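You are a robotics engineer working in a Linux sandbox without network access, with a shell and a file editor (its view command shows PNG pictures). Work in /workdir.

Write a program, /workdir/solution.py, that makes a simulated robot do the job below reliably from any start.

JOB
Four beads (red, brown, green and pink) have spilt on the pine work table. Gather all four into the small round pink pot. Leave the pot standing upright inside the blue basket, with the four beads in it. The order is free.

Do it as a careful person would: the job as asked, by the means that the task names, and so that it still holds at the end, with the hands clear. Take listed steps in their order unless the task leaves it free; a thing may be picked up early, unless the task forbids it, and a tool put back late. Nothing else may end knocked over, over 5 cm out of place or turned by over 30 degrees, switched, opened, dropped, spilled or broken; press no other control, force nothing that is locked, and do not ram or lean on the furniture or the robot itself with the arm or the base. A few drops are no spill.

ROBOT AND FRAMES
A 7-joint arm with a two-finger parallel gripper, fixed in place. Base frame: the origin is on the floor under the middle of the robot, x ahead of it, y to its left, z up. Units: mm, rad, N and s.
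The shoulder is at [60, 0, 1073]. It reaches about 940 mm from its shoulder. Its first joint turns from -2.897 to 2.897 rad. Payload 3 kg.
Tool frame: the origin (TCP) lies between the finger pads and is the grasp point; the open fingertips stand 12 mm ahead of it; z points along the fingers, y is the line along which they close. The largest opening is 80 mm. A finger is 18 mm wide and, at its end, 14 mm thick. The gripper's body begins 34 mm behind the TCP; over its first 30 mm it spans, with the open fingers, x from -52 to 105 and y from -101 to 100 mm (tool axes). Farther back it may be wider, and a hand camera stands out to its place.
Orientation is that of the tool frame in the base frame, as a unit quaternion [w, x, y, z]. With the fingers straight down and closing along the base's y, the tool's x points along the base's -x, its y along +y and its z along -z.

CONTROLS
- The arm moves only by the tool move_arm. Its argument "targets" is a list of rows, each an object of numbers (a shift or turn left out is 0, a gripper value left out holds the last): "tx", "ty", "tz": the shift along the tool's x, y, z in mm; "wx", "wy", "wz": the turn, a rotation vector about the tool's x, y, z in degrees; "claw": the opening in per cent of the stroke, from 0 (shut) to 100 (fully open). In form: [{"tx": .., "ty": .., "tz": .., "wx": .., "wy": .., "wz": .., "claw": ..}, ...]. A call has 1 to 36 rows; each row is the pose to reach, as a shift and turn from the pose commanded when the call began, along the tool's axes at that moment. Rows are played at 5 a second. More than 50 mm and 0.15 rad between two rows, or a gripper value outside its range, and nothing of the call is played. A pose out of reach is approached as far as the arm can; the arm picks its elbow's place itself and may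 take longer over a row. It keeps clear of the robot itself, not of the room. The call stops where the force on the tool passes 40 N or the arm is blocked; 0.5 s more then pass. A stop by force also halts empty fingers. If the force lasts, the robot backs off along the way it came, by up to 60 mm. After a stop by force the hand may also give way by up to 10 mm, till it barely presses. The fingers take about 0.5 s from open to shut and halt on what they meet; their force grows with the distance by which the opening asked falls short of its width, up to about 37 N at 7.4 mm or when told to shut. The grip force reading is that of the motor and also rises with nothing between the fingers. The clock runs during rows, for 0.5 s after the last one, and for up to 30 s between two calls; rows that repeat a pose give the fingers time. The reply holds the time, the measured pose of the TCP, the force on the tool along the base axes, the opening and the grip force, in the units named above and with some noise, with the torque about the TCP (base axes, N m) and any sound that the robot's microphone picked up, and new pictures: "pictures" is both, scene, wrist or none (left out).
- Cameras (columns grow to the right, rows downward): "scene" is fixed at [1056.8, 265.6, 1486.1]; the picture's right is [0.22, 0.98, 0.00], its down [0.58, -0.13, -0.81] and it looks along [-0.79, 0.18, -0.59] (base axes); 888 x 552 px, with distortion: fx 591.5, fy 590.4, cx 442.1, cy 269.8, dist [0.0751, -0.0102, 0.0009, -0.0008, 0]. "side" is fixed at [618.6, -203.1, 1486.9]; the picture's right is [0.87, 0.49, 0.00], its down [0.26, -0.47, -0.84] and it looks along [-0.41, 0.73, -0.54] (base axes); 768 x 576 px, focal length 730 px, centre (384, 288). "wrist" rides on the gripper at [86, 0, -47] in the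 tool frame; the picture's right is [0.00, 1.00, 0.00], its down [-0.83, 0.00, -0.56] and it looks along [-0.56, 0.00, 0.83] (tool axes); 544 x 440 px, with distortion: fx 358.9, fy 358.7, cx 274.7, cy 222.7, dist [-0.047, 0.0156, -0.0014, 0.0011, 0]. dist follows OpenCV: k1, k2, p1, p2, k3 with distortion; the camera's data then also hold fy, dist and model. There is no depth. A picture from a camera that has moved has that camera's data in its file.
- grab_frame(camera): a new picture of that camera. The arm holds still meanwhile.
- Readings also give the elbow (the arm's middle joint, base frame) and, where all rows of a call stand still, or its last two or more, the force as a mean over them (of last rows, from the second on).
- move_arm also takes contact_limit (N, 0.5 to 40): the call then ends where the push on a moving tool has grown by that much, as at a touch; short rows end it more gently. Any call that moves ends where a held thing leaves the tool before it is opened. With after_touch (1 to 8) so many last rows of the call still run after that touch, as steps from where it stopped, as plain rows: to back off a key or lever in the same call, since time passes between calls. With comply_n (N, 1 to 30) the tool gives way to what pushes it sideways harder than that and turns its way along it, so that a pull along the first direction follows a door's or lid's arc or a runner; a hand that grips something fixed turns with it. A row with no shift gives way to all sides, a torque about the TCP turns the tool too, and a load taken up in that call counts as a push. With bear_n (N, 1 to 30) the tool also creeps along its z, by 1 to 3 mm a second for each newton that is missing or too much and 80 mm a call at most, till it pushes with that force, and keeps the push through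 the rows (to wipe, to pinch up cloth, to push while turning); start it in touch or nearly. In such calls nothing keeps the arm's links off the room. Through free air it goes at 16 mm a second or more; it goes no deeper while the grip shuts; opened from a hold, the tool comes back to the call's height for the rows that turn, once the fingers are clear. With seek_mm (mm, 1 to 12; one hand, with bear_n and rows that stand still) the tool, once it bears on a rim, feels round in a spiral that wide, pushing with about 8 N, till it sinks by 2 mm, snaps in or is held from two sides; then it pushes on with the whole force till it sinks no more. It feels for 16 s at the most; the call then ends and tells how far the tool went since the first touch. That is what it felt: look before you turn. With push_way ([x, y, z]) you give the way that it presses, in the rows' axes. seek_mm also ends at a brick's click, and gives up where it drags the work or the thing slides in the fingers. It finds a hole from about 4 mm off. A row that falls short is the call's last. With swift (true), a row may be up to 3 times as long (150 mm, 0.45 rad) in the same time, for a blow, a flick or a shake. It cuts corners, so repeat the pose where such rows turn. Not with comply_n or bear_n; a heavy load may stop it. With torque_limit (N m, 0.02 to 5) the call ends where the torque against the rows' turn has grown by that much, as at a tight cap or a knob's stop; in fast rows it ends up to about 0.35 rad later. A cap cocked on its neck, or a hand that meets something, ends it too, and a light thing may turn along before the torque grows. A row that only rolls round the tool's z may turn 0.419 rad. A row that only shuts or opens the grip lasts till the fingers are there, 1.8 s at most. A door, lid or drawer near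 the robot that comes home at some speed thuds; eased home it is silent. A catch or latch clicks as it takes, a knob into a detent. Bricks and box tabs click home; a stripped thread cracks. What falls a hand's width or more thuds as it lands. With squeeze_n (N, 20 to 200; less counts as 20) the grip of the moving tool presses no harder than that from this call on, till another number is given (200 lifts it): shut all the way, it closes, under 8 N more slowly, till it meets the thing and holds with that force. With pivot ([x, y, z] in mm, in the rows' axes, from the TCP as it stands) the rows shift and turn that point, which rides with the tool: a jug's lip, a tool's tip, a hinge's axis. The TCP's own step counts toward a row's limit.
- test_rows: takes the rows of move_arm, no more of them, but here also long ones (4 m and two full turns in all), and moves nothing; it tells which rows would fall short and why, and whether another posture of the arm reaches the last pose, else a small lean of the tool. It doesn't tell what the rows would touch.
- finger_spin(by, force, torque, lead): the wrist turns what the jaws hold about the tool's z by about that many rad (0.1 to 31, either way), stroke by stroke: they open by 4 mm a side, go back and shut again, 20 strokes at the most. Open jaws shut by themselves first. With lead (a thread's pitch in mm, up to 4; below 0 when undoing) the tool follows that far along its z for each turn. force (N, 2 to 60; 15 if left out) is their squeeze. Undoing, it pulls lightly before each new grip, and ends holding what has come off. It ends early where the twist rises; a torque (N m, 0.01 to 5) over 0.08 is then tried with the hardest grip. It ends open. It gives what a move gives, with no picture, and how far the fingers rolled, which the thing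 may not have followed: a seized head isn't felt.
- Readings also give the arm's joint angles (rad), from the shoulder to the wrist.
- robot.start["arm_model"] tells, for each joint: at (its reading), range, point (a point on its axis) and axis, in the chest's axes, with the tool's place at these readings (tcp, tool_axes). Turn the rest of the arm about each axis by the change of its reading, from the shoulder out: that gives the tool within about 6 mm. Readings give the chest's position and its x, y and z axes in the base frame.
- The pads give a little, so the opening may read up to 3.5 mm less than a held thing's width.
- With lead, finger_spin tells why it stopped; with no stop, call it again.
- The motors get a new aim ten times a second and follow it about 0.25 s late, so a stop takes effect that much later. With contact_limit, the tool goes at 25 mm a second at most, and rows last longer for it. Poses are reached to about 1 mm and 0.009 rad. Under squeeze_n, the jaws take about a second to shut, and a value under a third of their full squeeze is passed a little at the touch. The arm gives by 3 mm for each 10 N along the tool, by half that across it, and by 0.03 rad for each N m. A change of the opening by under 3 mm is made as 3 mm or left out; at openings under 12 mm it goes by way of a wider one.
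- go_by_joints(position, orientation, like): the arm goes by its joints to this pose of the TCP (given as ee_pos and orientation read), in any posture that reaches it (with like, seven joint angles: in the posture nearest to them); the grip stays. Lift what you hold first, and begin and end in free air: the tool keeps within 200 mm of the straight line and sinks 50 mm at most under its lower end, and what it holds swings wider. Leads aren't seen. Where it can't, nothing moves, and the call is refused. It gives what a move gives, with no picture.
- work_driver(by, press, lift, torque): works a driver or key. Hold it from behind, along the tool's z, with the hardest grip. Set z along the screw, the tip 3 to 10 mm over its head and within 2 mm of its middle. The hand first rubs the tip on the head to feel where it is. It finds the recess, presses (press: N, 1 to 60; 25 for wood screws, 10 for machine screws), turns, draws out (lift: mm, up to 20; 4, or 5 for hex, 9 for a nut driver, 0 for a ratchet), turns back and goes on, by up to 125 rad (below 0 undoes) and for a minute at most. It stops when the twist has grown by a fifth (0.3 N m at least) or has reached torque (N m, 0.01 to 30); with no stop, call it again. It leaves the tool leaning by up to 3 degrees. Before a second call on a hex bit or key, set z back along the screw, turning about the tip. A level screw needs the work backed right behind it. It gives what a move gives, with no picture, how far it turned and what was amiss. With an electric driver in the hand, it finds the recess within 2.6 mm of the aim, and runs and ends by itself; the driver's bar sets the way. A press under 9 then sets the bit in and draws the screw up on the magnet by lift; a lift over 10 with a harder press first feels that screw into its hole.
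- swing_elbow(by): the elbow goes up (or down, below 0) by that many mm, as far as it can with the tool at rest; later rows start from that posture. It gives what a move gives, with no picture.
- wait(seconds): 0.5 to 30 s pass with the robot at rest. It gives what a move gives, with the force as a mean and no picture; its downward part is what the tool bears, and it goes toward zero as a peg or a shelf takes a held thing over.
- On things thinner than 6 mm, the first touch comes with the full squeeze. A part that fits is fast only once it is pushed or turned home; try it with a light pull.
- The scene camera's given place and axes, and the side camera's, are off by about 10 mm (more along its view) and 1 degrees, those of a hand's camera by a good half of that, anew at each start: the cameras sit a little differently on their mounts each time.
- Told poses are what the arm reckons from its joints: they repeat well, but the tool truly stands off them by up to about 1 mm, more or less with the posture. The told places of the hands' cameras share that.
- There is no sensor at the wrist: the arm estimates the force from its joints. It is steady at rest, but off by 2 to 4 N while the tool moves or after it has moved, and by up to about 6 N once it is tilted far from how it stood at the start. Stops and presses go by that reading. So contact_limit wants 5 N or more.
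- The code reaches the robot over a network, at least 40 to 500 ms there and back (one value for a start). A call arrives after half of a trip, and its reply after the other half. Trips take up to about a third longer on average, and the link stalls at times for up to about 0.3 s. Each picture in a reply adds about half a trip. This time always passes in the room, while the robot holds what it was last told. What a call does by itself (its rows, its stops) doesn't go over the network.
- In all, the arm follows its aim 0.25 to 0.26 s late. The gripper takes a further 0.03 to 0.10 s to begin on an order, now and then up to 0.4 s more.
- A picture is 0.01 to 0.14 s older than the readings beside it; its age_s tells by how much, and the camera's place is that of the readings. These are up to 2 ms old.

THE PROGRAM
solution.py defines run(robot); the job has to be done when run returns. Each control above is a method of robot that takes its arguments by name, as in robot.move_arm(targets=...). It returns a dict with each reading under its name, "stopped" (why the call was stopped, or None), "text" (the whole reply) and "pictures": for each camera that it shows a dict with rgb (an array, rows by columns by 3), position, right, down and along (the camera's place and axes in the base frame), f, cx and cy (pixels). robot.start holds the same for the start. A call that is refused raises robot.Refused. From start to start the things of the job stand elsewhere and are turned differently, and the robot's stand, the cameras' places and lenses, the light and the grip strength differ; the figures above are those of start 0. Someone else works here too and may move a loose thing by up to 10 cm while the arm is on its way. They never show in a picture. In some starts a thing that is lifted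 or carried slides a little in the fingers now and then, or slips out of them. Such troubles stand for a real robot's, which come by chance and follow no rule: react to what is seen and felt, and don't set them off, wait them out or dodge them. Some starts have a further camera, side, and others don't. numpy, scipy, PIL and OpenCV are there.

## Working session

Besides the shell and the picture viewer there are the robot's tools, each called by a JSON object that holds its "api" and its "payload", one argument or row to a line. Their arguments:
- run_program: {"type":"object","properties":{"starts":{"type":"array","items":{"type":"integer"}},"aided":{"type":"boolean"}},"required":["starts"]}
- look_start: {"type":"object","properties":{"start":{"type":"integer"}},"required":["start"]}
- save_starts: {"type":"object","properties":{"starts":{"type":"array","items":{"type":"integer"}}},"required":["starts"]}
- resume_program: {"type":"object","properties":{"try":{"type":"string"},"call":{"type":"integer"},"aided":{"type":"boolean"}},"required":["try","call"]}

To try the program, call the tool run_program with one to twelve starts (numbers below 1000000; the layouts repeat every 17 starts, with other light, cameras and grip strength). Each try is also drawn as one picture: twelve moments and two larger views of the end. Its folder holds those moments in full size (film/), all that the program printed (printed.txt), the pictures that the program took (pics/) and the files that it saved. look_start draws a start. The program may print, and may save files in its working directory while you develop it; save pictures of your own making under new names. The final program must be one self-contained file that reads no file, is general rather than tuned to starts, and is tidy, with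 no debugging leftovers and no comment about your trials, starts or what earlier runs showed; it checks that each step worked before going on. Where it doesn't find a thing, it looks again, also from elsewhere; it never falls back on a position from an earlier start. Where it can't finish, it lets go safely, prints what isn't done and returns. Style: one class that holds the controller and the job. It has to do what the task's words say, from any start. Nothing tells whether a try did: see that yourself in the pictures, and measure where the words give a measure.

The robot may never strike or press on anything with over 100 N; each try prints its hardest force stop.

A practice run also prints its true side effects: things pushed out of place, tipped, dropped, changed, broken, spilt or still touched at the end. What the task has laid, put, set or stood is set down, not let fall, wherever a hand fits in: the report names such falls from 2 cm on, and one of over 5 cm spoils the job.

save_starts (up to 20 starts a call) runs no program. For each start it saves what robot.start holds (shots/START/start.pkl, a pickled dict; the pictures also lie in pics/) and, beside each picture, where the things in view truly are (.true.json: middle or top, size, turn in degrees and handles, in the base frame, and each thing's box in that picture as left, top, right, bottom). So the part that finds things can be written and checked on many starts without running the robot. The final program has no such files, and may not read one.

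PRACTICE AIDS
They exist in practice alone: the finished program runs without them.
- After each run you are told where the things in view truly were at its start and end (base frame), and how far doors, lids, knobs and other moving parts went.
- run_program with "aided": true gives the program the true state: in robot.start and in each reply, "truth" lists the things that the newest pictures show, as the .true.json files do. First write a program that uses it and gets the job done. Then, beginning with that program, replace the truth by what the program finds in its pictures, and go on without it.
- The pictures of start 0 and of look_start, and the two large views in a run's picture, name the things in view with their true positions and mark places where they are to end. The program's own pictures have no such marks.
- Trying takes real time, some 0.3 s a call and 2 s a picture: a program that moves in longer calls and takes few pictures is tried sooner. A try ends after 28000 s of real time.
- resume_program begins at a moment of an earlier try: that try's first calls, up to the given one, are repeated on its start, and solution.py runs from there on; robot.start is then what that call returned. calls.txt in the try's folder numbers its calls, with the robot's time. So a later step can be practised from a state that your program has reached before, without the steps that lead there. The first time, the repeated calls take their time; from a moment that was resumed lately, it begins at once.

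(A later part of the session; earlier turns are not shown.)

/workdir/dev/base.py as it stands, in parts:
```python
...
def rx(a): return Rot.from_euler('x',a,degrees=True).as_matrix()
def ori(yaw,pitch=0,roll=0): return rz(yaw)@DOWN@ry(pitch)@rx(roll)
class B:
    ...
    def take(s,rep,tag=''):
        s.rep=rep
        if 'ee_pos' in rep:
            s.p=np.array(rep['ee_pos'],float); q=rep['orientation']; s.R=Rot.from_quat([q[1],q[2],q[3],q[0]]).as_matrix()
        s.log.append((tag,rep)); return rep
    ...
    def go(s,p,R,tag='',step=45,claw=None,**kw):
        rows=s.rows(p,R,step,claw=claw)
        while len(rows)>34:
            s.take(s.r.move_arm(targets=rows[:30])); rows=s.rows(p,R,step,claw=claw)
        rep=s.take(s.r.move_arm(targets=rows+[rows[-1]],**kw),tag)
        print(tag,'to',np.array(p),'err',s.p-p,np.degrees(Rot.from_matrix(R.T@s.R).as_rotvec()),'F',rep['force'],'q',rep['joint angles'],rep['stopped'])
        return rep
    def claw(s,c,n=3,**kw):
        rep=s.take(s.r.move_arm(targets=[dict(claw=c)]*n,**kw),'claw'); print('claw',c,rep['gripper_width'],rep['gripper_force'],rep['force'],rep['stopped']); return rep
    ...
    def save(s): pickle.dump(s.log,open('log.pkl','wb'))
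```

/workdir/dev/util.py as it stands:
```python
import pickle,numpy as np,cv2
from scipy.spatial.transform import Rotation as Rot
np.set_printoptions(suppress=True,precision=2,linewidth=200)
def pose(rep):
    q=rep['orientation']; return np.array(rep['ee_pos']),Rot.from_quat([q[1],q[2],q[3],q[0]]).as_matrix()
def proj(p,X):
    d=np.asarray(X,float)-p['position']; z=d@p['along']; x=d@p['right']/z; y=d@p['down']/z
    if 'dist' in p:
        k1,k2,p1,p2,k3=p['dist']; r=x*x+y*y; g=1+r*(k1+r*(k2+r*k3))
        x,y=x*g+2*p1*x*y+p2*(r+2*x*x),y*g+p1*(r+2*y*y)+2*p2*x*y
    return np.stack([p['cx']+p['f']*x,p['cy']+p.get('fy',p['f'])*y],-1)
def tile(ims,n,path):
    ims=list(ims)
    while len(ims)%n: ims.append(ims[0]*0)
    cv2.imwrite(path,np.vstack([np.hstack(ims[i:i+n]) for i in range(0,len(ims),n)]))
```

View /workdir/pics/basket.png

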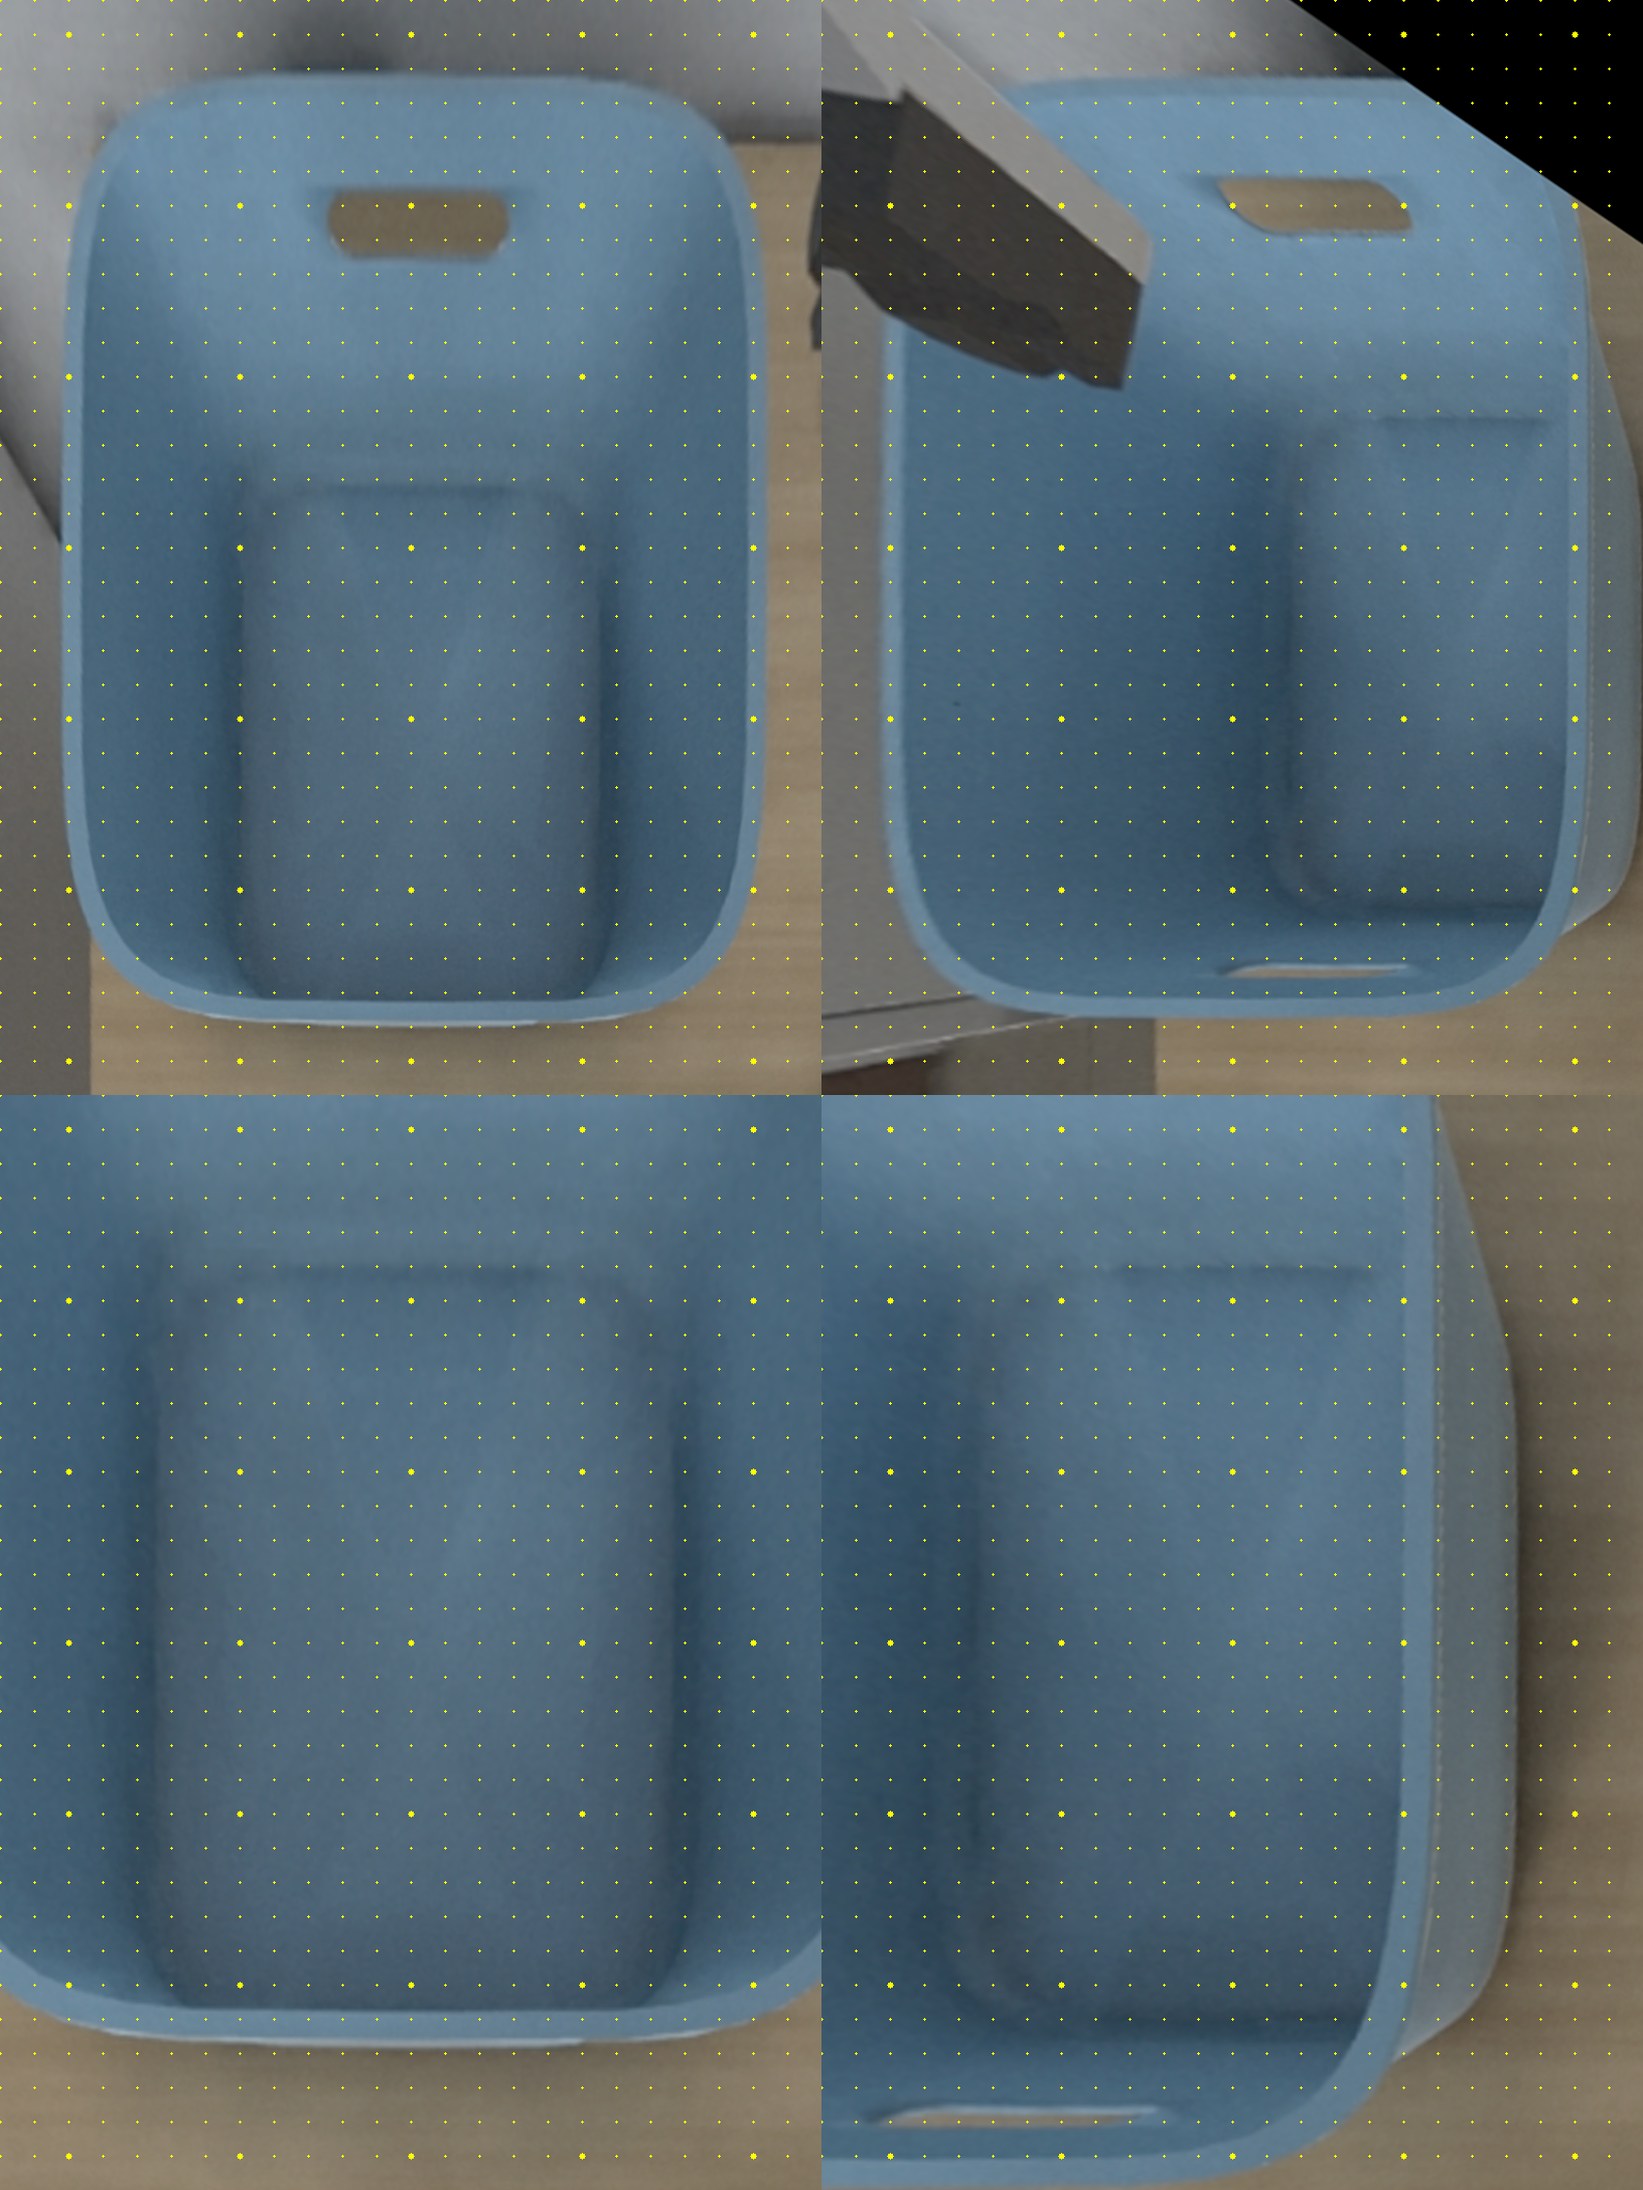

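```bash
cd /workdir; cat dev/base.py > solution.py; cat >> solution.py <<'E'
def run(robot):
    b=B(robot)
    def T(name): return [t for t in b.rep['truth'] if t['name']==name]
    def show(tag):
        b.take(robot.move_arm(targets=[{'tx':0}],pictures='both'),tag)
        print(tag,[(t['name'][:8],t.get('centre',t.get('top')),t.get('yaw'),t.get('tilt')) for t in b.rep['truth'] if 'bead' in t['name'] or 'basket' in t['name']])
    up=np.array([0,0,1.])
    try:
        beads=[np.array(t['centre']) for t in T('big bead')]; pot=np.array(T('bead pot')[0]['centre']); bk=T('blue basket')[0]
        R=ori(60)
        b.go([330,400,900],R,claw=0); b.go([330,400,785],R)
        b.go([330,400,762],R,'touch',step=3,contact_limit=6); print(b.rep['text'])
        b.go([330,400,850],R,claw=45)
        for k,X in enumerate(beads):
            yaw=[20,110,20,110][k]; R=ori(yaw)
            g=np.array([X[0],X[1],774.])
            b.go(g+60*up,R,claw=45,pictures='wrist',tag='pre'); b.go(g,R,'down',step=15,contact_limit=8,pictures='wrist')
            b.claw(0); b.go(g+52*up,R,'lift',step=20,pictures='wrist')
            q=np.array([pot[0],pot[1],826.])+R[:,0]*19*(1 if k<2 else -1)
            b.go(q,R,'over',pictures='wrist'); q[2]=762+18+12; b.go(q,R,'in',step=15,contact_limit=8,pictures='wrist')
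            b.claw(32); b.go(q+60*up,R,'out',step=20); show('placed')
        c=np.array(bk['top']); a=np.radians(bk['yaw']); u=np.array([-np.sin(a),np.cos(a),0]); u*=np.sign(u@(c-[60,0,0]))
        yaw=np.degrees(np.arctan2(u[1],u[0]))-90+180
        R=ori(yaw,0,-10); print('R',R)
        if R[:,2]@u<0: R=ori(yaw,0,10)
        g=c-u*133; g[2]=865-6
        b.go([g[0],g[1]-100,930],R,claw=35); b.go(g-R[:,2]*45,R,'rim',pictures='wrist'); b.go(g,R,'rim',step=10,contact_limit=8,pictures='wrist')
        b.claw(0,squeeze_n=20); show('held')
        d=np.array([-20,-140,0.]); b.go(g+d,R,'drag',step=12); show('dragged')
        b.claw(35); b.go(g+d-R[:,2]*60,R,step=20); show('let go')
        b.claw(30,squeeze_n=200)
        Rp=ori(yaw,20); gp=pot+Rp[:,1]*41.5; gp[2]=800-7
        b.go(gp+130*up,Rp); b.go(gp+40*up,Rp,'prepot',pictures='wrist'); b.go(gp,Rp,'pot',step=12,contact_limit=8); b.claw(0); show('pot held')
        b.go(gp+125*up,Rp,'lift',step=15); show('pot lifted')
        h=Rp[:,0].copy(); h[2]=0; h/=np.linalg.norm(h)
        t=c+d+h*10; t[2]=gp[2]+125
        b.go(t,Rp,'over',step=25); show('over')
        t[2]=gp[2]+20; b.go(t,Rp,'down',step=15,contact_limit=8); t[2]=gp[2]-2; b.go(t,Rp,'down',step=2,contact_limit=6); show('set')
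        b.claw(20); t=b.p.copy(); b.go(t+25*up,Rp,step=10); show('open')
        b.go(t+5*up+25*up,Rp)
        for dd in (u*20,u*30,u*40,u*0,-u*20,-u*30):
            b.go(t+25*up+dd,Rp,'probe',step=4); show(f'probe {dd}')
        b.go(t+25*up,Rp,step=5)
        b.go(t+140*up,Rp,step=20,claw=35); show('out')
        c2=np.array(T('blue basket')[0]['top']); g2=g+c2-c; g2[2]=g[2]
        b.go(g2-R[:,2]*60,R); b.go(g2,R,'rim',step=10,contact_limit=8); b.claw(0); show('held')
        b.go(g,R,'push',step=12); show('pushed'); b.claw(35); b.go(g-R[:,2]*80,R,step=20); show('end')
    finally:
        b.save()
E
```

```text
(no output)
```

{"api": "run_program", "payload": {
  "starts": [12],
  "aided": true
}}

```text
start 12: the program ran to its end; ended at 186 s after 91 calls; force stops 1, the hardest at 40 N; side effects: none; picture: runs/004_start12/film.png
truly, at the start (base frame, mm): big bead middle [408.0, 466.0, 768.0], turned 12.0 degrees; bead pot middle [512.0, 435.0, 780.0], turned -4.0 degrees; big bead middle [742.0, 344.0, 768.0], turned 149.0 degrees; big bead middle [175.0, 493.0, 768.0], turned -76.0 degrees; big bead middle [227.0, 458.0, 768.0], turned 46.0 degrees; blue basket top [217.0, 893.0, 764.0], turned 179.0 degrees; card box middle [460.0, 580.0, 770.0], turned -52.0 degrees
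truly, at the end (base frame, mm): big bead middle [209.0, 925.0, 776.0], turned 2.0 degrees; bead pot middle [228.0, 931.0, 784.0], turned -3.0 degrees; big bead middle [233.0, 917.0, 776.0], turned 151.0 degrees; big bead middle [244.0, 936.0, 776.0], turned -83.0 degrees; big bead middle [224.0, 946.0, 776.0], turned 40.0 degrees; blue basket top [215.0, 892.0, 764.0], turned 179.0 degrees; plastic basket middle [215.0, 892.0, 812.0], turned 179.0 degrees; card box middle [460.0, 580.0, 770.0], turned -52.0 degrees; small cable plug middle [457.0, 924.0, 763.0], turned 50.0 degrees; charging cable middle [458.0, 917.0, 762.0]; large cable plug middle [497.0, 867.0, 763.0], turned -5.0 degrees; cleaning bowl middle [-120.0, 902.0, 891.0], turned -90.0 degrees; bubble blower toy middle [581.0, 733.0, 776.0], turned 80.0 degrees; orange toy trigger middle [575.0, 713.0, 775.0], slid to -0.0 (shut 0.0, open 5.0); black charger middle [578.0, 573.0, 771.0], turned -70.0 degrees
truly, parts that move: orange toy trigger slides from 0 (shut) to 5 (open) mm: -0 at the start, -0 to -0 on the way, -0 at the end; red stapler arm turns from 0 (shut) to 6 (open) degrees: -0 at the start, -0 to -0 on the way, -0 at the end; grey remote swing button slides from 0 (shut) to 2 (open) mm: -0 at the start, -0 to -0 on the way, -0 at the end; grey remote mode button slides from 0 (shut) to 2 (open) mm: -0 at the start, -0 to -0 on the way, -0 at the end; grey remote timer button slides from 0 (shut) to 2 (open) mm: -0 at the start, -0 to -0 on the way, -0 at the end
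76.0], 151.0, 0), ('big bead', [225.0, 798.0, 776.0], -84.0, 0), ('big bead', [204.0, 809.0, 776.0], 39.0, 0), ('blue bas', [195.0, 754.0, 764.0], 178.0, None), ('plastic ', [195.0, 754.0, 812.0], 178.0, 0)]
 to [207.3 753.4 827.3] err [ 0.  -0.4  0.3] [ 0.27 -0.19  0.1 ] F [0.4, 3.5, 0.2] q [1.271, 1.012, 0.269, 1.171, -0.679, 1.03, -1.339] None
 to [207.3 753.4 942.3] err [-0.3  0.9 -0.2] [-0.06  0.15  0.04] F [-2.4, 0.6, 1.8] q [1.26, 0.86, 0.309, 1.154, -0.632, 1.197, -1.412] None
out [('big bead', [190.0, 787.0, 776.0], 1.0, 0), ('bead pot', [208.0, 793.0, 784.0], -3.0, 0), ('big bead', [214.0, 780.0, 776.0], 151.0, 0), ('big bead', [225.0, 798.0, 776.0], -84.0, 0), ('big bead', [204.0, 809.0, 776.0], 39.0, 0), ('blue bas', [195.0, 754.0, 764.0], 178.0, None), ('plastic ', [195.0, 754.0, 812.0], 178.0, 0)]
 to [192.5  610.6  918.09] err [ 0.   -0.2   0.11] [0.1  0.05 0.26] F [-2.6, 1.6, 1.7] q [0.808, 0.415, 0.553, 2.058, -0.318, 0.574, -1.56] None
rim to [192.68 621.02 859.  ] err [-0.38 -0.22  0.6 ] [-0.02 -0.1  -0.19] F [-2.8, 3.7, 1.2] q [0.876, 0.555, 0.476, 2.011, -0.419, 0.492, -1.499] None
claw 0 3.5 35.0 [-3.0, 1.4, 4.9] None
held [('big bead', [188.0, 785.0, 776.0], 2.0, 0), ('bead pot', [206.0, 791.0, 784.0], -3.0, 0), ('big bead', [212.0, 778.0, 776.0], 151.0, 0), ('big bead', [223.0, 797.0, 776.0], -84.0, 0), ('big bead', [203.0, 807.0, 776.0], 39.0, 0), ('blue bas', [194.0, 753.0, 764.0], 179.0, None), ('plastic ', [194.0, 753.0, 812.0], 179.0, 0)]
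push to [214.68 760.02 859.  ] err [-0.78 -0.52  1.4 ] [-0.13 -0.34 -0.28] F [-1.9, 2.4, 3.8] q [1.045, 0.937, 0.443, 1.314, -0.424, 0.81, -1.566] None
pushed [('big bead', [209.0, 925.0, 776.0], 2.0, 0), ('bead pot', [227.0, 930.0, 784.0], -3.0, 0), ('big bead', [233.0, 917.0, 776.0], 151.0, 0), ('big bead', [244.0, 936.0, 776.0], -83.0, 0), ('big bead', [223.0, 946.0, 776.0], 40.0, 0), ('blue bas', [215.0, 892.0, 764.0], 179.0, None), ('plastic ', [215.0, 892.0, 812.0], 179.0, 0)]
claw 35 27.6 0.1 [-0.7, 2.1, 2.2] None
 to [214.44 746.13 937.78] err [-0.14 -0.23 -0.48] [-0.36  0.   -0.31] F [-1.0, 4.2, 3.3] q [1.019, 0.775, 0.461, 1.391, -0.363, 0.89, -1.587] None
end [('big bead', [209.0, 925.0, 776.0], 2.0, 0), ('bead pot', [228.0, 931.0, 784.0], -3.0, 0), ('big bead', [233.0, 917.0, 776.0], 151.0, 0), ('big bead', [244.0, 936.0, 776.0], -83.0, 0), ('big bead', [224.0, 946.0, 776.0], 40.0, 0), ('blue bas', [215.0, 892.0, 764.0], 179.0, None), ('plastic ', [215.0, 892.0, 812.0], 179.0, 0)]
```

```bash
cd /workdir/runs/004_start12; sed -E 's/ q \[[^]]*\]//; s/\.0\b//g; s/big bead/b/g; s/\(.plastic.*//' printed.txt | cut -c1-260 | awk '!/^(probe \[|dragged|held|let go|pot held|pot lifted|over \[|set|open|out \[|pushed|end)/ || 1' | sed -E "s/\('b', (\[[^]]*\]), -?[0-9]+, ([0-9]+)\)/\1t\2/g" | head -120
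```

```text
 to [330 400 900] err [ 0.3 -0.1  0.1] [-0.06  0.1   0.1 ] F [-2.2, 1.7, -0.5] None
 to [330 400 785] err [0.2 0.3 0. ] [ 0.06 -0.1   0.25] F [-1.6, 1.2, 2.2] None
touch to [330 400 762] err [ 0.2  0.3 10.6] [ 0.06 -0.1  -0.41] F [-0.5, 1.6, 1.7] stopped in row 6: the force on the tool passed its limit at 40 N (the readings are from after the stop); the commanded pose is now the measured one
time: 6
ee_pos: [330.2, 400.3, 772.6]
orientation: [0.001, -0.503, 0.864, 0]
force: [-0.5, 1.6, 1.7]
moment: [-0.2, 0.01, 0.03]
gripper_width: 0
gripper_force: 0
joint angles: [1.103, 0.438, -0.101, 2.421, 0.147, 0.286, -0.183]
elbow: [160.9, 182.1, 1324]
joints allow a turn about the tool's z of: [2.967, -4.363]
chest position: [-0, 0, 1073]
chest axes: [[1, 0, 0], [0, 1, 0], [0, 0, 1]]
stops so far: 1, the hardest at 40 N
stopped in row 6: the force on the tool passed its limit at 40 N (the readings are from after the stop); the commanded pose is now the measured one
 to [330 400 850] err [ 0.  -0.3  0. ] [-0.16  0.04  0.16] F [-1.4, 1, 1.5] None
pre to [408. 466. 834.] err [-0.3  0.2  0.3] [ 0.23  0.04 -0.04] F [-1.8, 3.1, 2] None
down to [408. 466. 774.] err [-0.1  0.  -0.3] [ 0.23  0.04 -0.04] F [0.3, 1.8, 1.7] None
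claw 0 17.8 34.4 [0.2, 1.9, 1.7] None
lift to [408. 466. 826.] err [ 0.  -0.3  0.2] [-0.21 -0.15 -0.04] F [-1, 3.6, 0.7] None
over to [494.15 428.5  826.  ] err [ 0.55 -0.2  -0.5 ] [-0.21 -0.15 -0.04] F [-1.5, 0.7, 0.8] None
in to [494.15 428.5  792.  ] err [-0.15 -0.1   0.3 ] [ 0.15 -0.21 -0.15] F [-0.9, 4.1, 0.1] None
claw 32 25.9 0.1 [-0.7, 4.1, 0.1] None
out to [494.15 428.5  852.  ] err [ 0.35  0.3  -0.1 ] [0.34 0.06 0.3 ] F [-1.4, 3.2, 0.8] None
placed [[492, 427, 772]t0, ('bead pot', [508, 431, 780], -8, 0), [742, 344, 768]t0, [175, 493, 768]t0, [227, 458, 768]t0, ('blue bas', [217, 893, 764], 179, None)]
pre to [742. 344. 834.] err [-0.1  0.6 -2. ] [-0.38 -0.15 -0.2 ] F [-1.5, 1.4, 2.2] None
down to [742. 344. 774.] err [ 0.   0.4 -0.1] [ 0.06 -0.32 -0.11] F [-0.2, 1, 2.3] None
claw 0 17.8 34.7 [-0.3, 1, 2.4] None
lift to [742. 344. 826.] err [-0.5  0.3 -0.2] [-0.09  0.07  0.46] F [-0.1, 0.3, 3.5] None
over to [518.5  417.15 826.  ] err [-0.7  -1.35 -0.2 ] [ 0.32  0.06 -0.11] F [-2.7, 1.2, 1.4] None
in to [518.5  417.15 792.  ] err [0.3  0.05 0.  ] [-0.16 -0.03 -0.11] F [-0.2, 2.4, 2] None
claw 32 25.9 0 [-0.2, 2.3, 2] None
out to [518.5  417.15 852.  ] err [ 0.4   0.55 -0.3 ] [-0.07 -0.09 -0.11] F [0, 1.4, 0.6] None
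placed [[498, 426, 772]t0, ('bead pot', [514, 430, 780], -4, 0), [521, 417, 772]t0, [175, 493, 768]t0, [227, 458, 768]t0, ('blue bas', [217, 893, 764], 179, None)]
pre to [175. 493. 834.] err [-0.5 -0.1 -0.8] [ 0.25 -0.07  0.19] F [0.4, 0.8, 1.4] None
down to [175. 493. 774.] err [0.7 0.1 0.2] [-0.25  0.07  0.08] F [-1.1, 1.7, 1] None
claw 0 17.8 35.4 [-0.9, 1.6, 0.8] None
lift to [175. 493. 826.] err [ 0.3 -0.1 -0.4] [ 0.13 -0.09  0.08] F [-2.8, 2.3, 1.1] None
over to [529.85 441.5  826.  ] err [-0.45  1.5   0.2 ] [ 0.02 -0.11  0.08] F [-1.7, 1.8, 0] None
in to [529.85 441.5  792.  ] err [-0.05  2.4  19.3 ] [-0.19 -0.27 -0.39] F [-4.1, 0.8, 2.2] stopped in row 3: the force on the tool changed by as much as was asked; the commanded pose now lies on the row's line, as far along as the tool got
claw 32 25.9 0.1 [-2.1, 1.8, 2.7] None
out to [529.85 441.5  852.  ] err [0.05 0.5  0.2 ] [-0.06  0.34  0.08] F [-1.6, 0.5, 1.9] None
placed [[499, 430, 772]t0, ('bead pot', [516, 434, 780], -4, 0), [522, 421, 772]t0, [529, 442, 772]t0, [227, 458, 768]t0, ('blue bas', [217, 893, 764], 179, None)]
pre to [227. 458. 834.] err [-0.2  0.1 -1.6] [ 0.45  0.24 -0.11] F [-1.1, 2.6, 1.2] None
down to [227. 458. 774.] err [ 0.4 -0.6  0. ] [-0.23 -0.12  0.05] F [-2.3, 2.1, 2.3] None
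claw 0 17.1 34.8 [-2.4, 2.2, 2.3] None
lift to [227. 458. 826.] err [-0.6  0.   0.4] [-0.23 -0.12  0.05] F [-1.9, 3.1, 2.8] None
over to [505.5  452.85 826.  ] err [0.9  0.75 1.  ] [ 0.13  0.19 -0.11] F [-0.6, 1.7, 0] None
in to [505.5  452.85 792.  ] err [-0.1  -0.25  0.2 ] [ 0.13  0.19 -0.11] F [-2.4, -0.6, 3.8] None
claw 32 25.9 0.1 [-2.6, -0.6, 4] None
out to [505.5  452.85 852.  ] err [-0.4   0.35 -0.4 ] [-0.13 -0.19  0.37] F [-3.5, 0.8, 2.5] None
placed [[493, 433, 772]t0, ('bead pot', [510, 439, 780], 1, 0), [517, 426, 772]t0, [527, 444, 772]t0, [504, 453, 772]t0, ('blue bas', [217, 893, 764], 179, None)]
R [[ 1.   -0.02 -0.  ]
 [-0.02 -0.98 -0.17]
 [ 0.    0.17 -0.98]]
 to [214.68 660.02 930.  ] err [-0.38 -1.72 -0.3 ] [-0.02 -0.11 -0.3 ] F [-1.2, 3.6, 3] None
rim to [214.54 752.21 903.32] err [-0.34 -0.41  0.28] [-0.13  0.28  0.24] F [0, 1.4, 2.1] None
rim to [214.68 760.02 859.  ] err [-0.08  0.88  0.4 ] [ 0.44 -0.1  -0.07] F [-1.5, 0.4, 1.6] None
claw 0 3.8 21.5 [-1.2, 0.9, 2.1] None
held [[493, 433, 772]t0, ('bead pot', [510, 439, 780], 1, 0), [517, 426, 772]t0, [527, 444, 772]t0, [504, 453, 772]t0, ('blue bas', [216, 893, 764], 179, None), 
drag to [194.68 620.02 859.  ] err [0.92 0.98 0.  ] [ 0.33 -0.09  0.04] F [-3.6, 4.7, 4.4] None
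dragged [[493, 433, 772]t0, ('bead pot', [510, 439, 780], 1, 0), [517, 426, 772]t0, [527, 444, 772]t0, [504, 453, 772]t0, ('blue bas', [197, 754, 766], 179, None), 
claw 35 27.6 0.1 [-3.9, 3.8, 1.2] None
 to [194.5  609.6  918.09] err [ 0.    0.1  -0.59] [-0.01  0.13 -0.09] F [-1.7, 1.6, 0.5] None
let go [[493, 433, 772]t0, ('bead pot', [510, 439, 780], 1, 0), [517, 426, 772]t0, [527, 444, 772]t0, [504, 453, 772]t0, ('blue bas', [197, 753, 764], 179, None), 
claw 30 23.8 0.2 [-1.8, 1.6, 0.4] None
 to [511.28 393.51 923.  ] err [ 0.42 -0.41 -0.6 ] [ 0.2  -0.08 -0.15] F [-0.3, 1.4, 1.5] None
prepot to [511.28 393.51 833.  ] err [-0.28  0.29  0.6 ] [-0.01  0.03  0.39] F [-0.5, 2.3, 2.9] None
pot to [511.28 393.51 793.  ] err [ 0.02 -0.71  0.  ] [ 0.07 -0.08 -0.06] F [-0.4, 2.2, 0.9] None
claw 0 3.8 34.9 [0.8, 2.4, 4.6] None
pot held [[495, 427, 773]t1, ('bead pot', [514, 432, 781], -4, 1), [519, 419, 773]t1, [530, 437, 773]t1, [510, 448, 772]t1]
lift to [511.28 393.51 918.  ] err [-0.58  1.19 -2.2 ] [-0.36  0.04 -0.25] F [0.2, 1.5, 0.6] None
pot lifted [[494, 426, 891]t5, ('bead pot', [512, 433, 899], -3, 5), [518, 419, 892]t5, [529, 438, 891]t5, [508, 447, 890]t5]
over to [207.   752.83 918.  ] err [ 0.2  -0.43 -0.7 ] [-0.36  0.04 -0.25] F [-1.4, 2.2, 1.9] None
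over [[191, 784, 893]t5, ('bead pot', [209, 791, 901], -3, 5), [215, 777, 894]t5, [226, 796, 892]t5, [205, 805, 891]t5, ('blue bas', [197, 753, 764], 179, None), 
down to [207.   752.83 813.  ] err [-0.4   0.37  0.1 ] [ 0.07 -0.19 -0.06] F [-0.2, 1.7, 0.8] None
down to [207.   752.83 791.  ] err [-0.4   1.27 10.8 ] [ 0.5  -0.19  0.14] F [-1, 2.2, 0.8] stopped in row 9: the force on the tool changed by as much as was asked; the commanded pose now lies on the row's line, as far along as the tool got
set [[190, 786, 779]t4, ('bead pot', [209, 792, 786], -3, 4), [214, 778, 779]t4, [225, 798, 778]t4, [205, 807, 777]t4, ('blue bas', [197, 753, 764], 179, None), 
claw 20 16.4 0.1 [-0.5, 3.3, 2.4] None
 to [207.3 753.4 827.3] err [-0.7  0.2  0.1] [0.1  0.03 0.41] F [-0.5, 1.2, 0] None
open [[191, 785, 776]t0, ('bead pot', [209, 791, 784], -3, 0), [215, 778, 776]t0, [226, 797, 776]t0, [205, 807, 776]t0, ('blue bas', [197, 753, 764], 179, None), 
 to [207.3 753.4 832.3] err [ 0.2 -0.1 -0.4] [ 0.18  0.03 -0.04] F [0.1, 0.4, 0.9] None
probe to [207.65 773.4  827.3 ] err [ 0.05 -0.2   0.2 ] [ 0.07  0.04 -0.06] F [-3, 1.5, 1.2] None
probe [ 0.35 20.   -0.  ] [[191, 785, 776]t0, ('bead pot', [209, 791, 784], -3, 0), [215, 778, 776]t0, [226, 797, 776]t0, [205, 807, 776]t0, ('blue bas', [197, 753, 764], 179, None), 
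probe to [207.82 783.4  827.3 ] err [ 0.18 -0.2  -0.6 ] [ 0.07 -0.08 -0.06] F [-1.8, 2, 0.4] None
probe [ 0.52 30.   -0.  ] [[191, 785, 776]t0, ('bead pot', [209, 791, 784], -3, 0), [215, 778, 776]t0, [226, 797, 776]t0, [205, 807, 776]t0, ('blue bas', [197, 753, 764], 179, None), 
probe to [208.   793.39 827.3 ] err [-0.1   0.01 -0.1 ] [-0.65 -0.3   0.05] F [-1.4, 0.5, -0.2] None
probe [ 0.7  39.99 -0.  ] [[191, 796, 776]t0, ('bead pot', [209, 802, 784], -4, 0), [215, 788, 776]t0, [226, 807, 776]t0, [205, 817, 776]t0, ('blue bas', [196, 763, 764], 178, None), 
probe to [207.3 753.4 827.3] err [-0.3  0.9  0.4] [ 0.07  0.17 -0.06] F [-0.5, 1.3, 0.5] None
probe [ 0.  0. -0.] [[191, 796, 776]t0, ('bead pot', [209, 802, 784], -4, 0), [215, 788, 776]t0, [226, 807, 776]t0, [205, 817, 776]t0, ('blue bas', [196, 763, 764], 178, None), 
probe to [206.95 733.4  827.3 ] err [ 0.65 -0.9  -0.5 ] [ 0.07  0.17 -0.06] F [-0.9, 1, 0.4] None
probe [ -0.35 -20.     0.  ] [[191, 795, 776]t0, ('bead pot', [209, 801, 784], -4, 0), [215, 788, 776]t0, [226, 807, 776]t0, [205, 817, 776]t0, ('blue bas', [196, 763, 764], 178, None), 
probe to [206.78 723.4  827.3 ] err [0.42 0.5  0.1 ] [ 0.07  0.17 -0.06] F [-0.8, 1.8, 0] None
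probe [ -0.52 -30.     0.  ] [[190, 787, 776]t0, ('bead pot', [208, 793, 784], -3, 0), [214, 780, 776]t0, [225, 798, 776]t0, [204, 809, 776]t0, ('blue bas', [195, 754, 764], 178, None), 
 to [207.3 753.4 827.3] err [ 0.  -0.4  0.3] [ 0.27 -0.19  0.1 ] F [0.4, 3.5, 0.2] None
 to [207.3 753.4 942.3] err [-0.3  0.9 -0.2] [-0.06  0.15  0.04] F [-2.4, 0.6, 1.8] None
out [[190, 787, 776]t0, ('bead pot', [208, 793, 784], -3, 0), [214, 780, 776]t0, [225, 798, 776]t0, [204, 809, 776]t0, ('blue bas', [195, 754, 764], 178, None), 
 to [192.5  610.6  918.09] err [ 0.   -0.2   0.11] [0.1  0.05 0.26] F [-2.6, 1.6, 1.7] None
rim to [192.68 621.02 859.  ] err [-0.38 -0.22  0.6 ] [-0.02 -0.1  -0.19] F [-2.8, 3.7, 1.2] None
claw 0 3.5 35 [-3, 1.4, 4.9] None
held [[188, 785, 776]t0, ('bead pot', [206, 791, 784], -3, 0), [212, 778, 776]t0, [223, 797, 776]t0, [203, 807, 776]t0, ('blue bas', [194, 753, 764], 179, None), 
push to [214.68 760.02 859.  ] err [-0.78 -0.52  1.4 ] [-0.13 -0.34 -0.28] F [-1.9, 2.4, 3.8] None
pushed [[209, 925, 776]t0, ('bead pot', [227, 930, 784], -3, 0), [233, 917, 776]t0, [244, 936, 776]t0, [223, 946, 776]t0, ('blue bas', [215, 892, 764], 179, None), 
claw 35 27.6 0.1 [-0.7, 2.1, 2.2] None
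 to [214.44 746.13 937.78] err [-0.14 -0.23 -0.48] [-0.36  0.   -0.31] F [-1, 4.2, 3.3] None
end [[209, 925, 776]t0, ('bead pot', [228, 931, 784], -3, 0), [233, 917, 776]t0, [244, 936, 776]t0, [224, 946, 776]t0, ('blue bas', [215, 892, 764], 179, None), 
```

View /workdir/runs/004_start12/film.png

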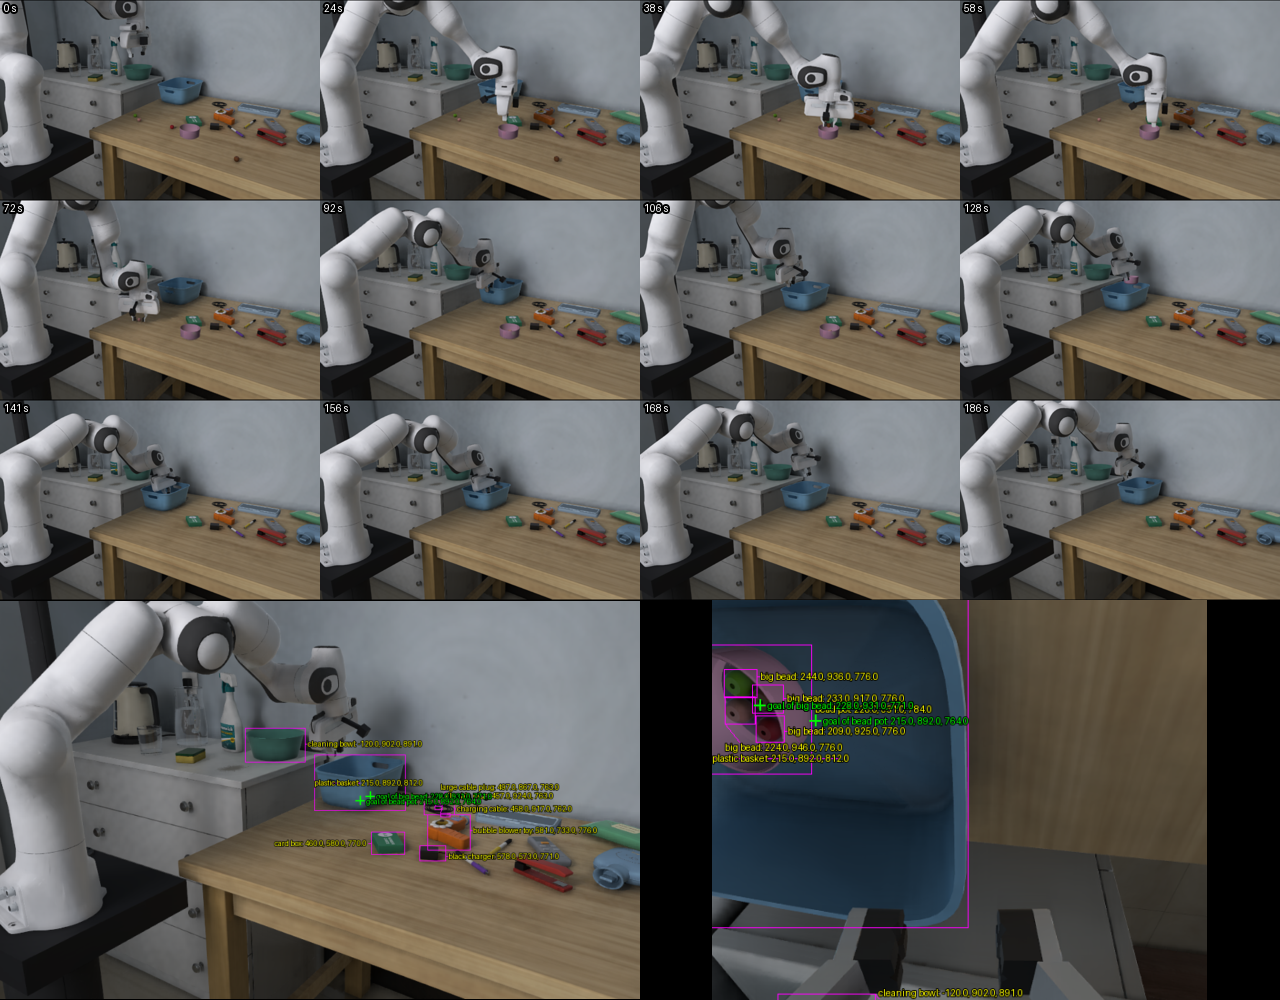

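```bash
cd /workdir; cat dev/base.py > solution.py; cat >> solution.py <<'E'
import io,contextlib
def run(robot):
    b=B(robot)
    def pot(): return np.array([t for t in b.rep['truth'] if t['name']=='bead pot'][0]['centre'])
    def go(*a,**k):
        with contextlib.redirect_stdout(io.StringIO()): return b.go(*a,**k)
    R=ori(90); c=pot(); go([c[0],c[1],850],R,claw=25)
    for claw,tips in [(25,(7,13,19,25,31,37)),(0,(7,19,31))]:
        for tip in tips:
            for ax in (1,0):
                c=pot(); c[2]=760+tip+12; go([c[0],c[1],max(b.p[2],c[2])],R,step=10,claw=claw); go(c,R,step=10); res=[]
                for s in (1,-1):
                    go(c+R[:,ax]*32*s,R,step=4); res.append((b.p-pot())@R[:,ax]*s)
                print('width',b.rep['gripper_width'],'tip',tip,'axis',ax,'play',np.round(res,1),pot())
        c=pot(); go([c[0],c[1],b.p[2]],R,step=10)
    for roll in (5,-5):
        c=pot(); go([c[0],c[1],860],R,claw=25)
        Rp=ori(90,20)@rx(roll); y=ori(90)[:,1]; g=c-y*40; g[2]=793
        go(g+[0,0,50],Rp); go(g,Rp,step=10); b.claw(0); print('z.y',Rp[:,2]@y,pot()-c)
        go(g+[0,0,20],Rp,step=10,pictures='wrist',tag='held'); print(roll,[t for t in b.rep['truth'] if t['name']=='bead pot'],b.p)
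        go(g,Rp,step=5); b.claw(25); go(g+[0,0,50],Rp)
    b.save()
E
```

```text
(no output)
```

{"api": "run_program", "payload": {
  "starts": [13],
  "aided": true
}}

```text
start 13: the program ran to its end; ended at 183 s after 91 calls; force stops 0; side effects: none; picture: runs/005_start13/film.png
truly, at the start (base frame, mm): big bead middle [686.0, 307.0, 768.0], turned -147.0 degrees; bead pot middle [562.0, 414.0, 780.0], turned 97.0 degrees; big bead middle [755.0, 435.0, 768.0], turned 29.0 degrees; big bead middle [310.0, 310.0, 768.0], turned -53.0 degrees; big bead middle [477.0, 312.0, 768.0], turned 32.0 degrees; blue basket top [279.0, 632.0, 764.0], turned -8.0 degrees
truly, at the end (base frame, mm): big bead middle [686.0, 307.0, 768.0], turned -147.0 degrees; bead pot middle [679.0, 488.0, 780.0], turned 88.0 degrees; big bead middle [755.0, 435.0, 768.0], turned 29.0 degrees; big bead middle [310.0, 310.0, 768.0], turned -53.0 degrees; big bead middle [477.0, 312.0, 768.0], turned 32.0 degrees; blue basket top [279.0, 632.0, 764.0], turned -8.0 degrees; ballpoint pen middle [659.0, 588.0, 764.0], turned -40.0 degrees; black charger middle [578.0, 573.0, 771.0], turned -70.0 degrees; red stapler arm middle [808.0, 583.0, 792.0], turned to -0.0 degrees (shut 0.0, open 6.0); stapler middle [805.0, 585.0, 772.0], turned -25.0 degrees; ballpoint pen middle [691.0, 710.0, 764.0], turned -97.0 degrees; card box middle [460.0, 580.0, 770.0], turned -52.0 degrees; grey remote swing button middle [787.0, 716.0, 779.0], slid to -0.0 (shut 0.0, open 2.0); orange toy trigger middle [575.0, 713.0, 775.0], slid to -0.0 (shut 0.0, open 5.0); grey remote mode button middle [776.0, 733.0, 779.0], slid to -0.0 (shut 0.0, open 2.0); bubble blower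 toy middle [581.0, 733.0, 776.0], turned 80.0 degrees
truly, parts that move: red stapler arm turns from 0 (shut) to 6 (open) degrees: -0 at the start, -0 to -0 on the way, -0 at the end; orange toy trigger slides from 0 (shut) to 5 (open) mm: -0 at the start, -0 to -0 on the way, -0 at the end; grey remote swing button slides from 0 (shut) to 2 (open) mm: -0 at the start, -0 to -0 on the way, -0 at the end; grey remote mode button slides from 0 (shut) to 2 (open) mm: -0 at the start, -0 to -0 on the way, -0 at the end; grey remote timer button slides from 0 (shut) to 2 (open) mm: -0 at the start, -0 to -0 on the way, -0 at the end
width 20.1 tip 7 axis 1 play [4.2 2.4] [592. 413. 780.]
width 20.1 tip 7 axis 0 play [8.7 9.5] [592. 436. 780.]
width 20.1 tip 13 axis 1 play [7.7 6.6] [617. 435. 780.]
width 20.1 tip 13 axis 0 play [13.7 15.2] [618. 452. 781.]
width 20.1 tip 19 axis 1 play [11.6 11.2] [639. 452. 780.]
width 20.1 tip 19 axis 0 play [18.5 18.5] [639. 465. 780.]
width 20.1 tip 25 axis 1 play [13.8 13.3] [657. 464. 780.]
width 20.1 tip 25 axis 0 play [20.  20.7] [657. 476. 780.]
width 20.1 tip 31 axis 1 play [13.5 13.8] [675. 476. 780.]
width 20.1 tip 31 axis 0 play [20.3 20.8] [675. 488. 780.]
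width 20.1 tip 37 axis 1 play [14.2 14.4] [687. 487. 780.]
width 20.1 tip 37 axis 0 play [21.2 21.7] [686. 485. 780.]
width 0.0 tip 7 axis 1 play [14.8 14.9] [685. 485. 780.]
width 0.0 tip 7 axis 0 play [21.3 20.5] [684. 484. 780.]
width 0.0 tip 19 axis 1 play [21.1 21.5] [681. 483. 780.]
width 0.0 tip 19 axis 0 play [26.8 26.4] [680. 484. 780.]
width 0.0 tip 31 axis 1 play [25.  24.7] [680. 484. 780.]
width 0.0 tip 31 axis 0 play [27.3 26.9] [679. 488. 780.]
claw 0 0.0 26.0 [-0.4, -0.3, 0.2] None
z.y -0.08715574274765817 [0. 0. 0.]
5 [{'name': 'bead pot', 'centre': [679.0, 488.0, 780.0], 'size': [86.0, 84.0, 40.0], 'yaw': 88.0, 'tilt': 0, 'foot_top_z': [760.0, 800.0]}] [691.  486.6 852. ]
claw 25 20.1 0.0 [0.0, 0.0, 1.3] None
claw 0 0.0 26.4 [-1.4, -0.9, -0.5] None
z.y 0.08715574274765817 [0. 0. 0.]
-5 [{'name': 'bead pot', 'centre': [679.0, 488.0, 780.0], 'size': [86.0, 84.0, 40.0], 'yaw': 88.0, 'tilt': 0, 'foot_top_z': [760.0, 800.0]}] [687.  486.8 854.7]
claw 25 20.1 0.1 [-0.4, 1.4, -1.3] None
```

```bash
cd /workdir; python3 - <<'E'
import sys; sys.path.insert(0,'/workdir/dev')
from util import *
L=pickle.load(open('/workdir/runs/004_start12/log.pkl','rb'))
W=[(t,r['pictures']['wrist']['rgb']) for t,r in L if 'wrist' in r.get('pictures',{})]
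print([(i,t) for i,(t,_) in enumerate(W)])
def chroma(rgb):
    l=np.log(cv2.GaussianBlur(rgb.astype(np.float32),(0,0),1.2)+4)
    return np.stack([l[...,0]-l[...,1],l[...,2]-l[...,1]],-1)
wood=np.median(chroma(W[1][1])[:200].reshape(-1,2),0); print(wood)
sel=[1,22,24,30,32,35]
out=[cv2.resize(W[i][1][...,::-1],(408,330),interpolation=cv2.INTER_AREA) for i in sel]
o2=[]
for i in sel:
    c=chroma(W[i][1])-wood; d=(c[...,0]-c[...,1])
    o2.append(cv2.resize(cv2.applyColorMap(((d+.35)*500).clip(0,255).astype(np.uint8),cv2.COLORMAP_JET),(408,330),interpolation=cv2.INTER_AREA))
tile(out[:3]+o2[:3]+out[3:]+o2[3:],3,'pics/inpot.png')
E
```

```text
[(0, ''), (1, 'pre'), (2, 'down'), (3, 'lift'), (4, 'over'), (5, 'in'), (6, 'placed'), (7, 'pre'), (8, 'down'), (9, 'lift'), (10, 'over'), (11, 'in'), (12, 'placed'), (13, 'pre'), (14, 'down'), (15, 'lift'), (16, 'over'), (17, 'in'), (18, 'placed'), (19, 'pre'), (20, 'down'), (21, 'lift'), (22, 'over'), (23, 'in'), (24, 'placed'), (25, 'rim'), (26, 'rim'), (27, 'held'), (28, 'dragged'), (29, 'let go'), (30, 'prepot'), (31, 'pot held'), (32, 'pot lifted'), (33, 'over'), (34, 'set'), (35, 'open'), (36, 'probe [ 0.35 20.   -0.  ]'), (37, 'probe [ 0.52 30.   -0.  ]'), (38, 'probe [ 0.7  39.99 -0.  ]'), (39, 'probe [ 0.  0. -0.]'), (40, 'probe [ -0.35 -20.     0.  ]'), (41, 'probe [ -0.52 -30.     0.  ]'), (42, 'out'), (43, 'held'), (44, 'pushed'), (45, 'end')]
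[ 0.1  -0.26]
```

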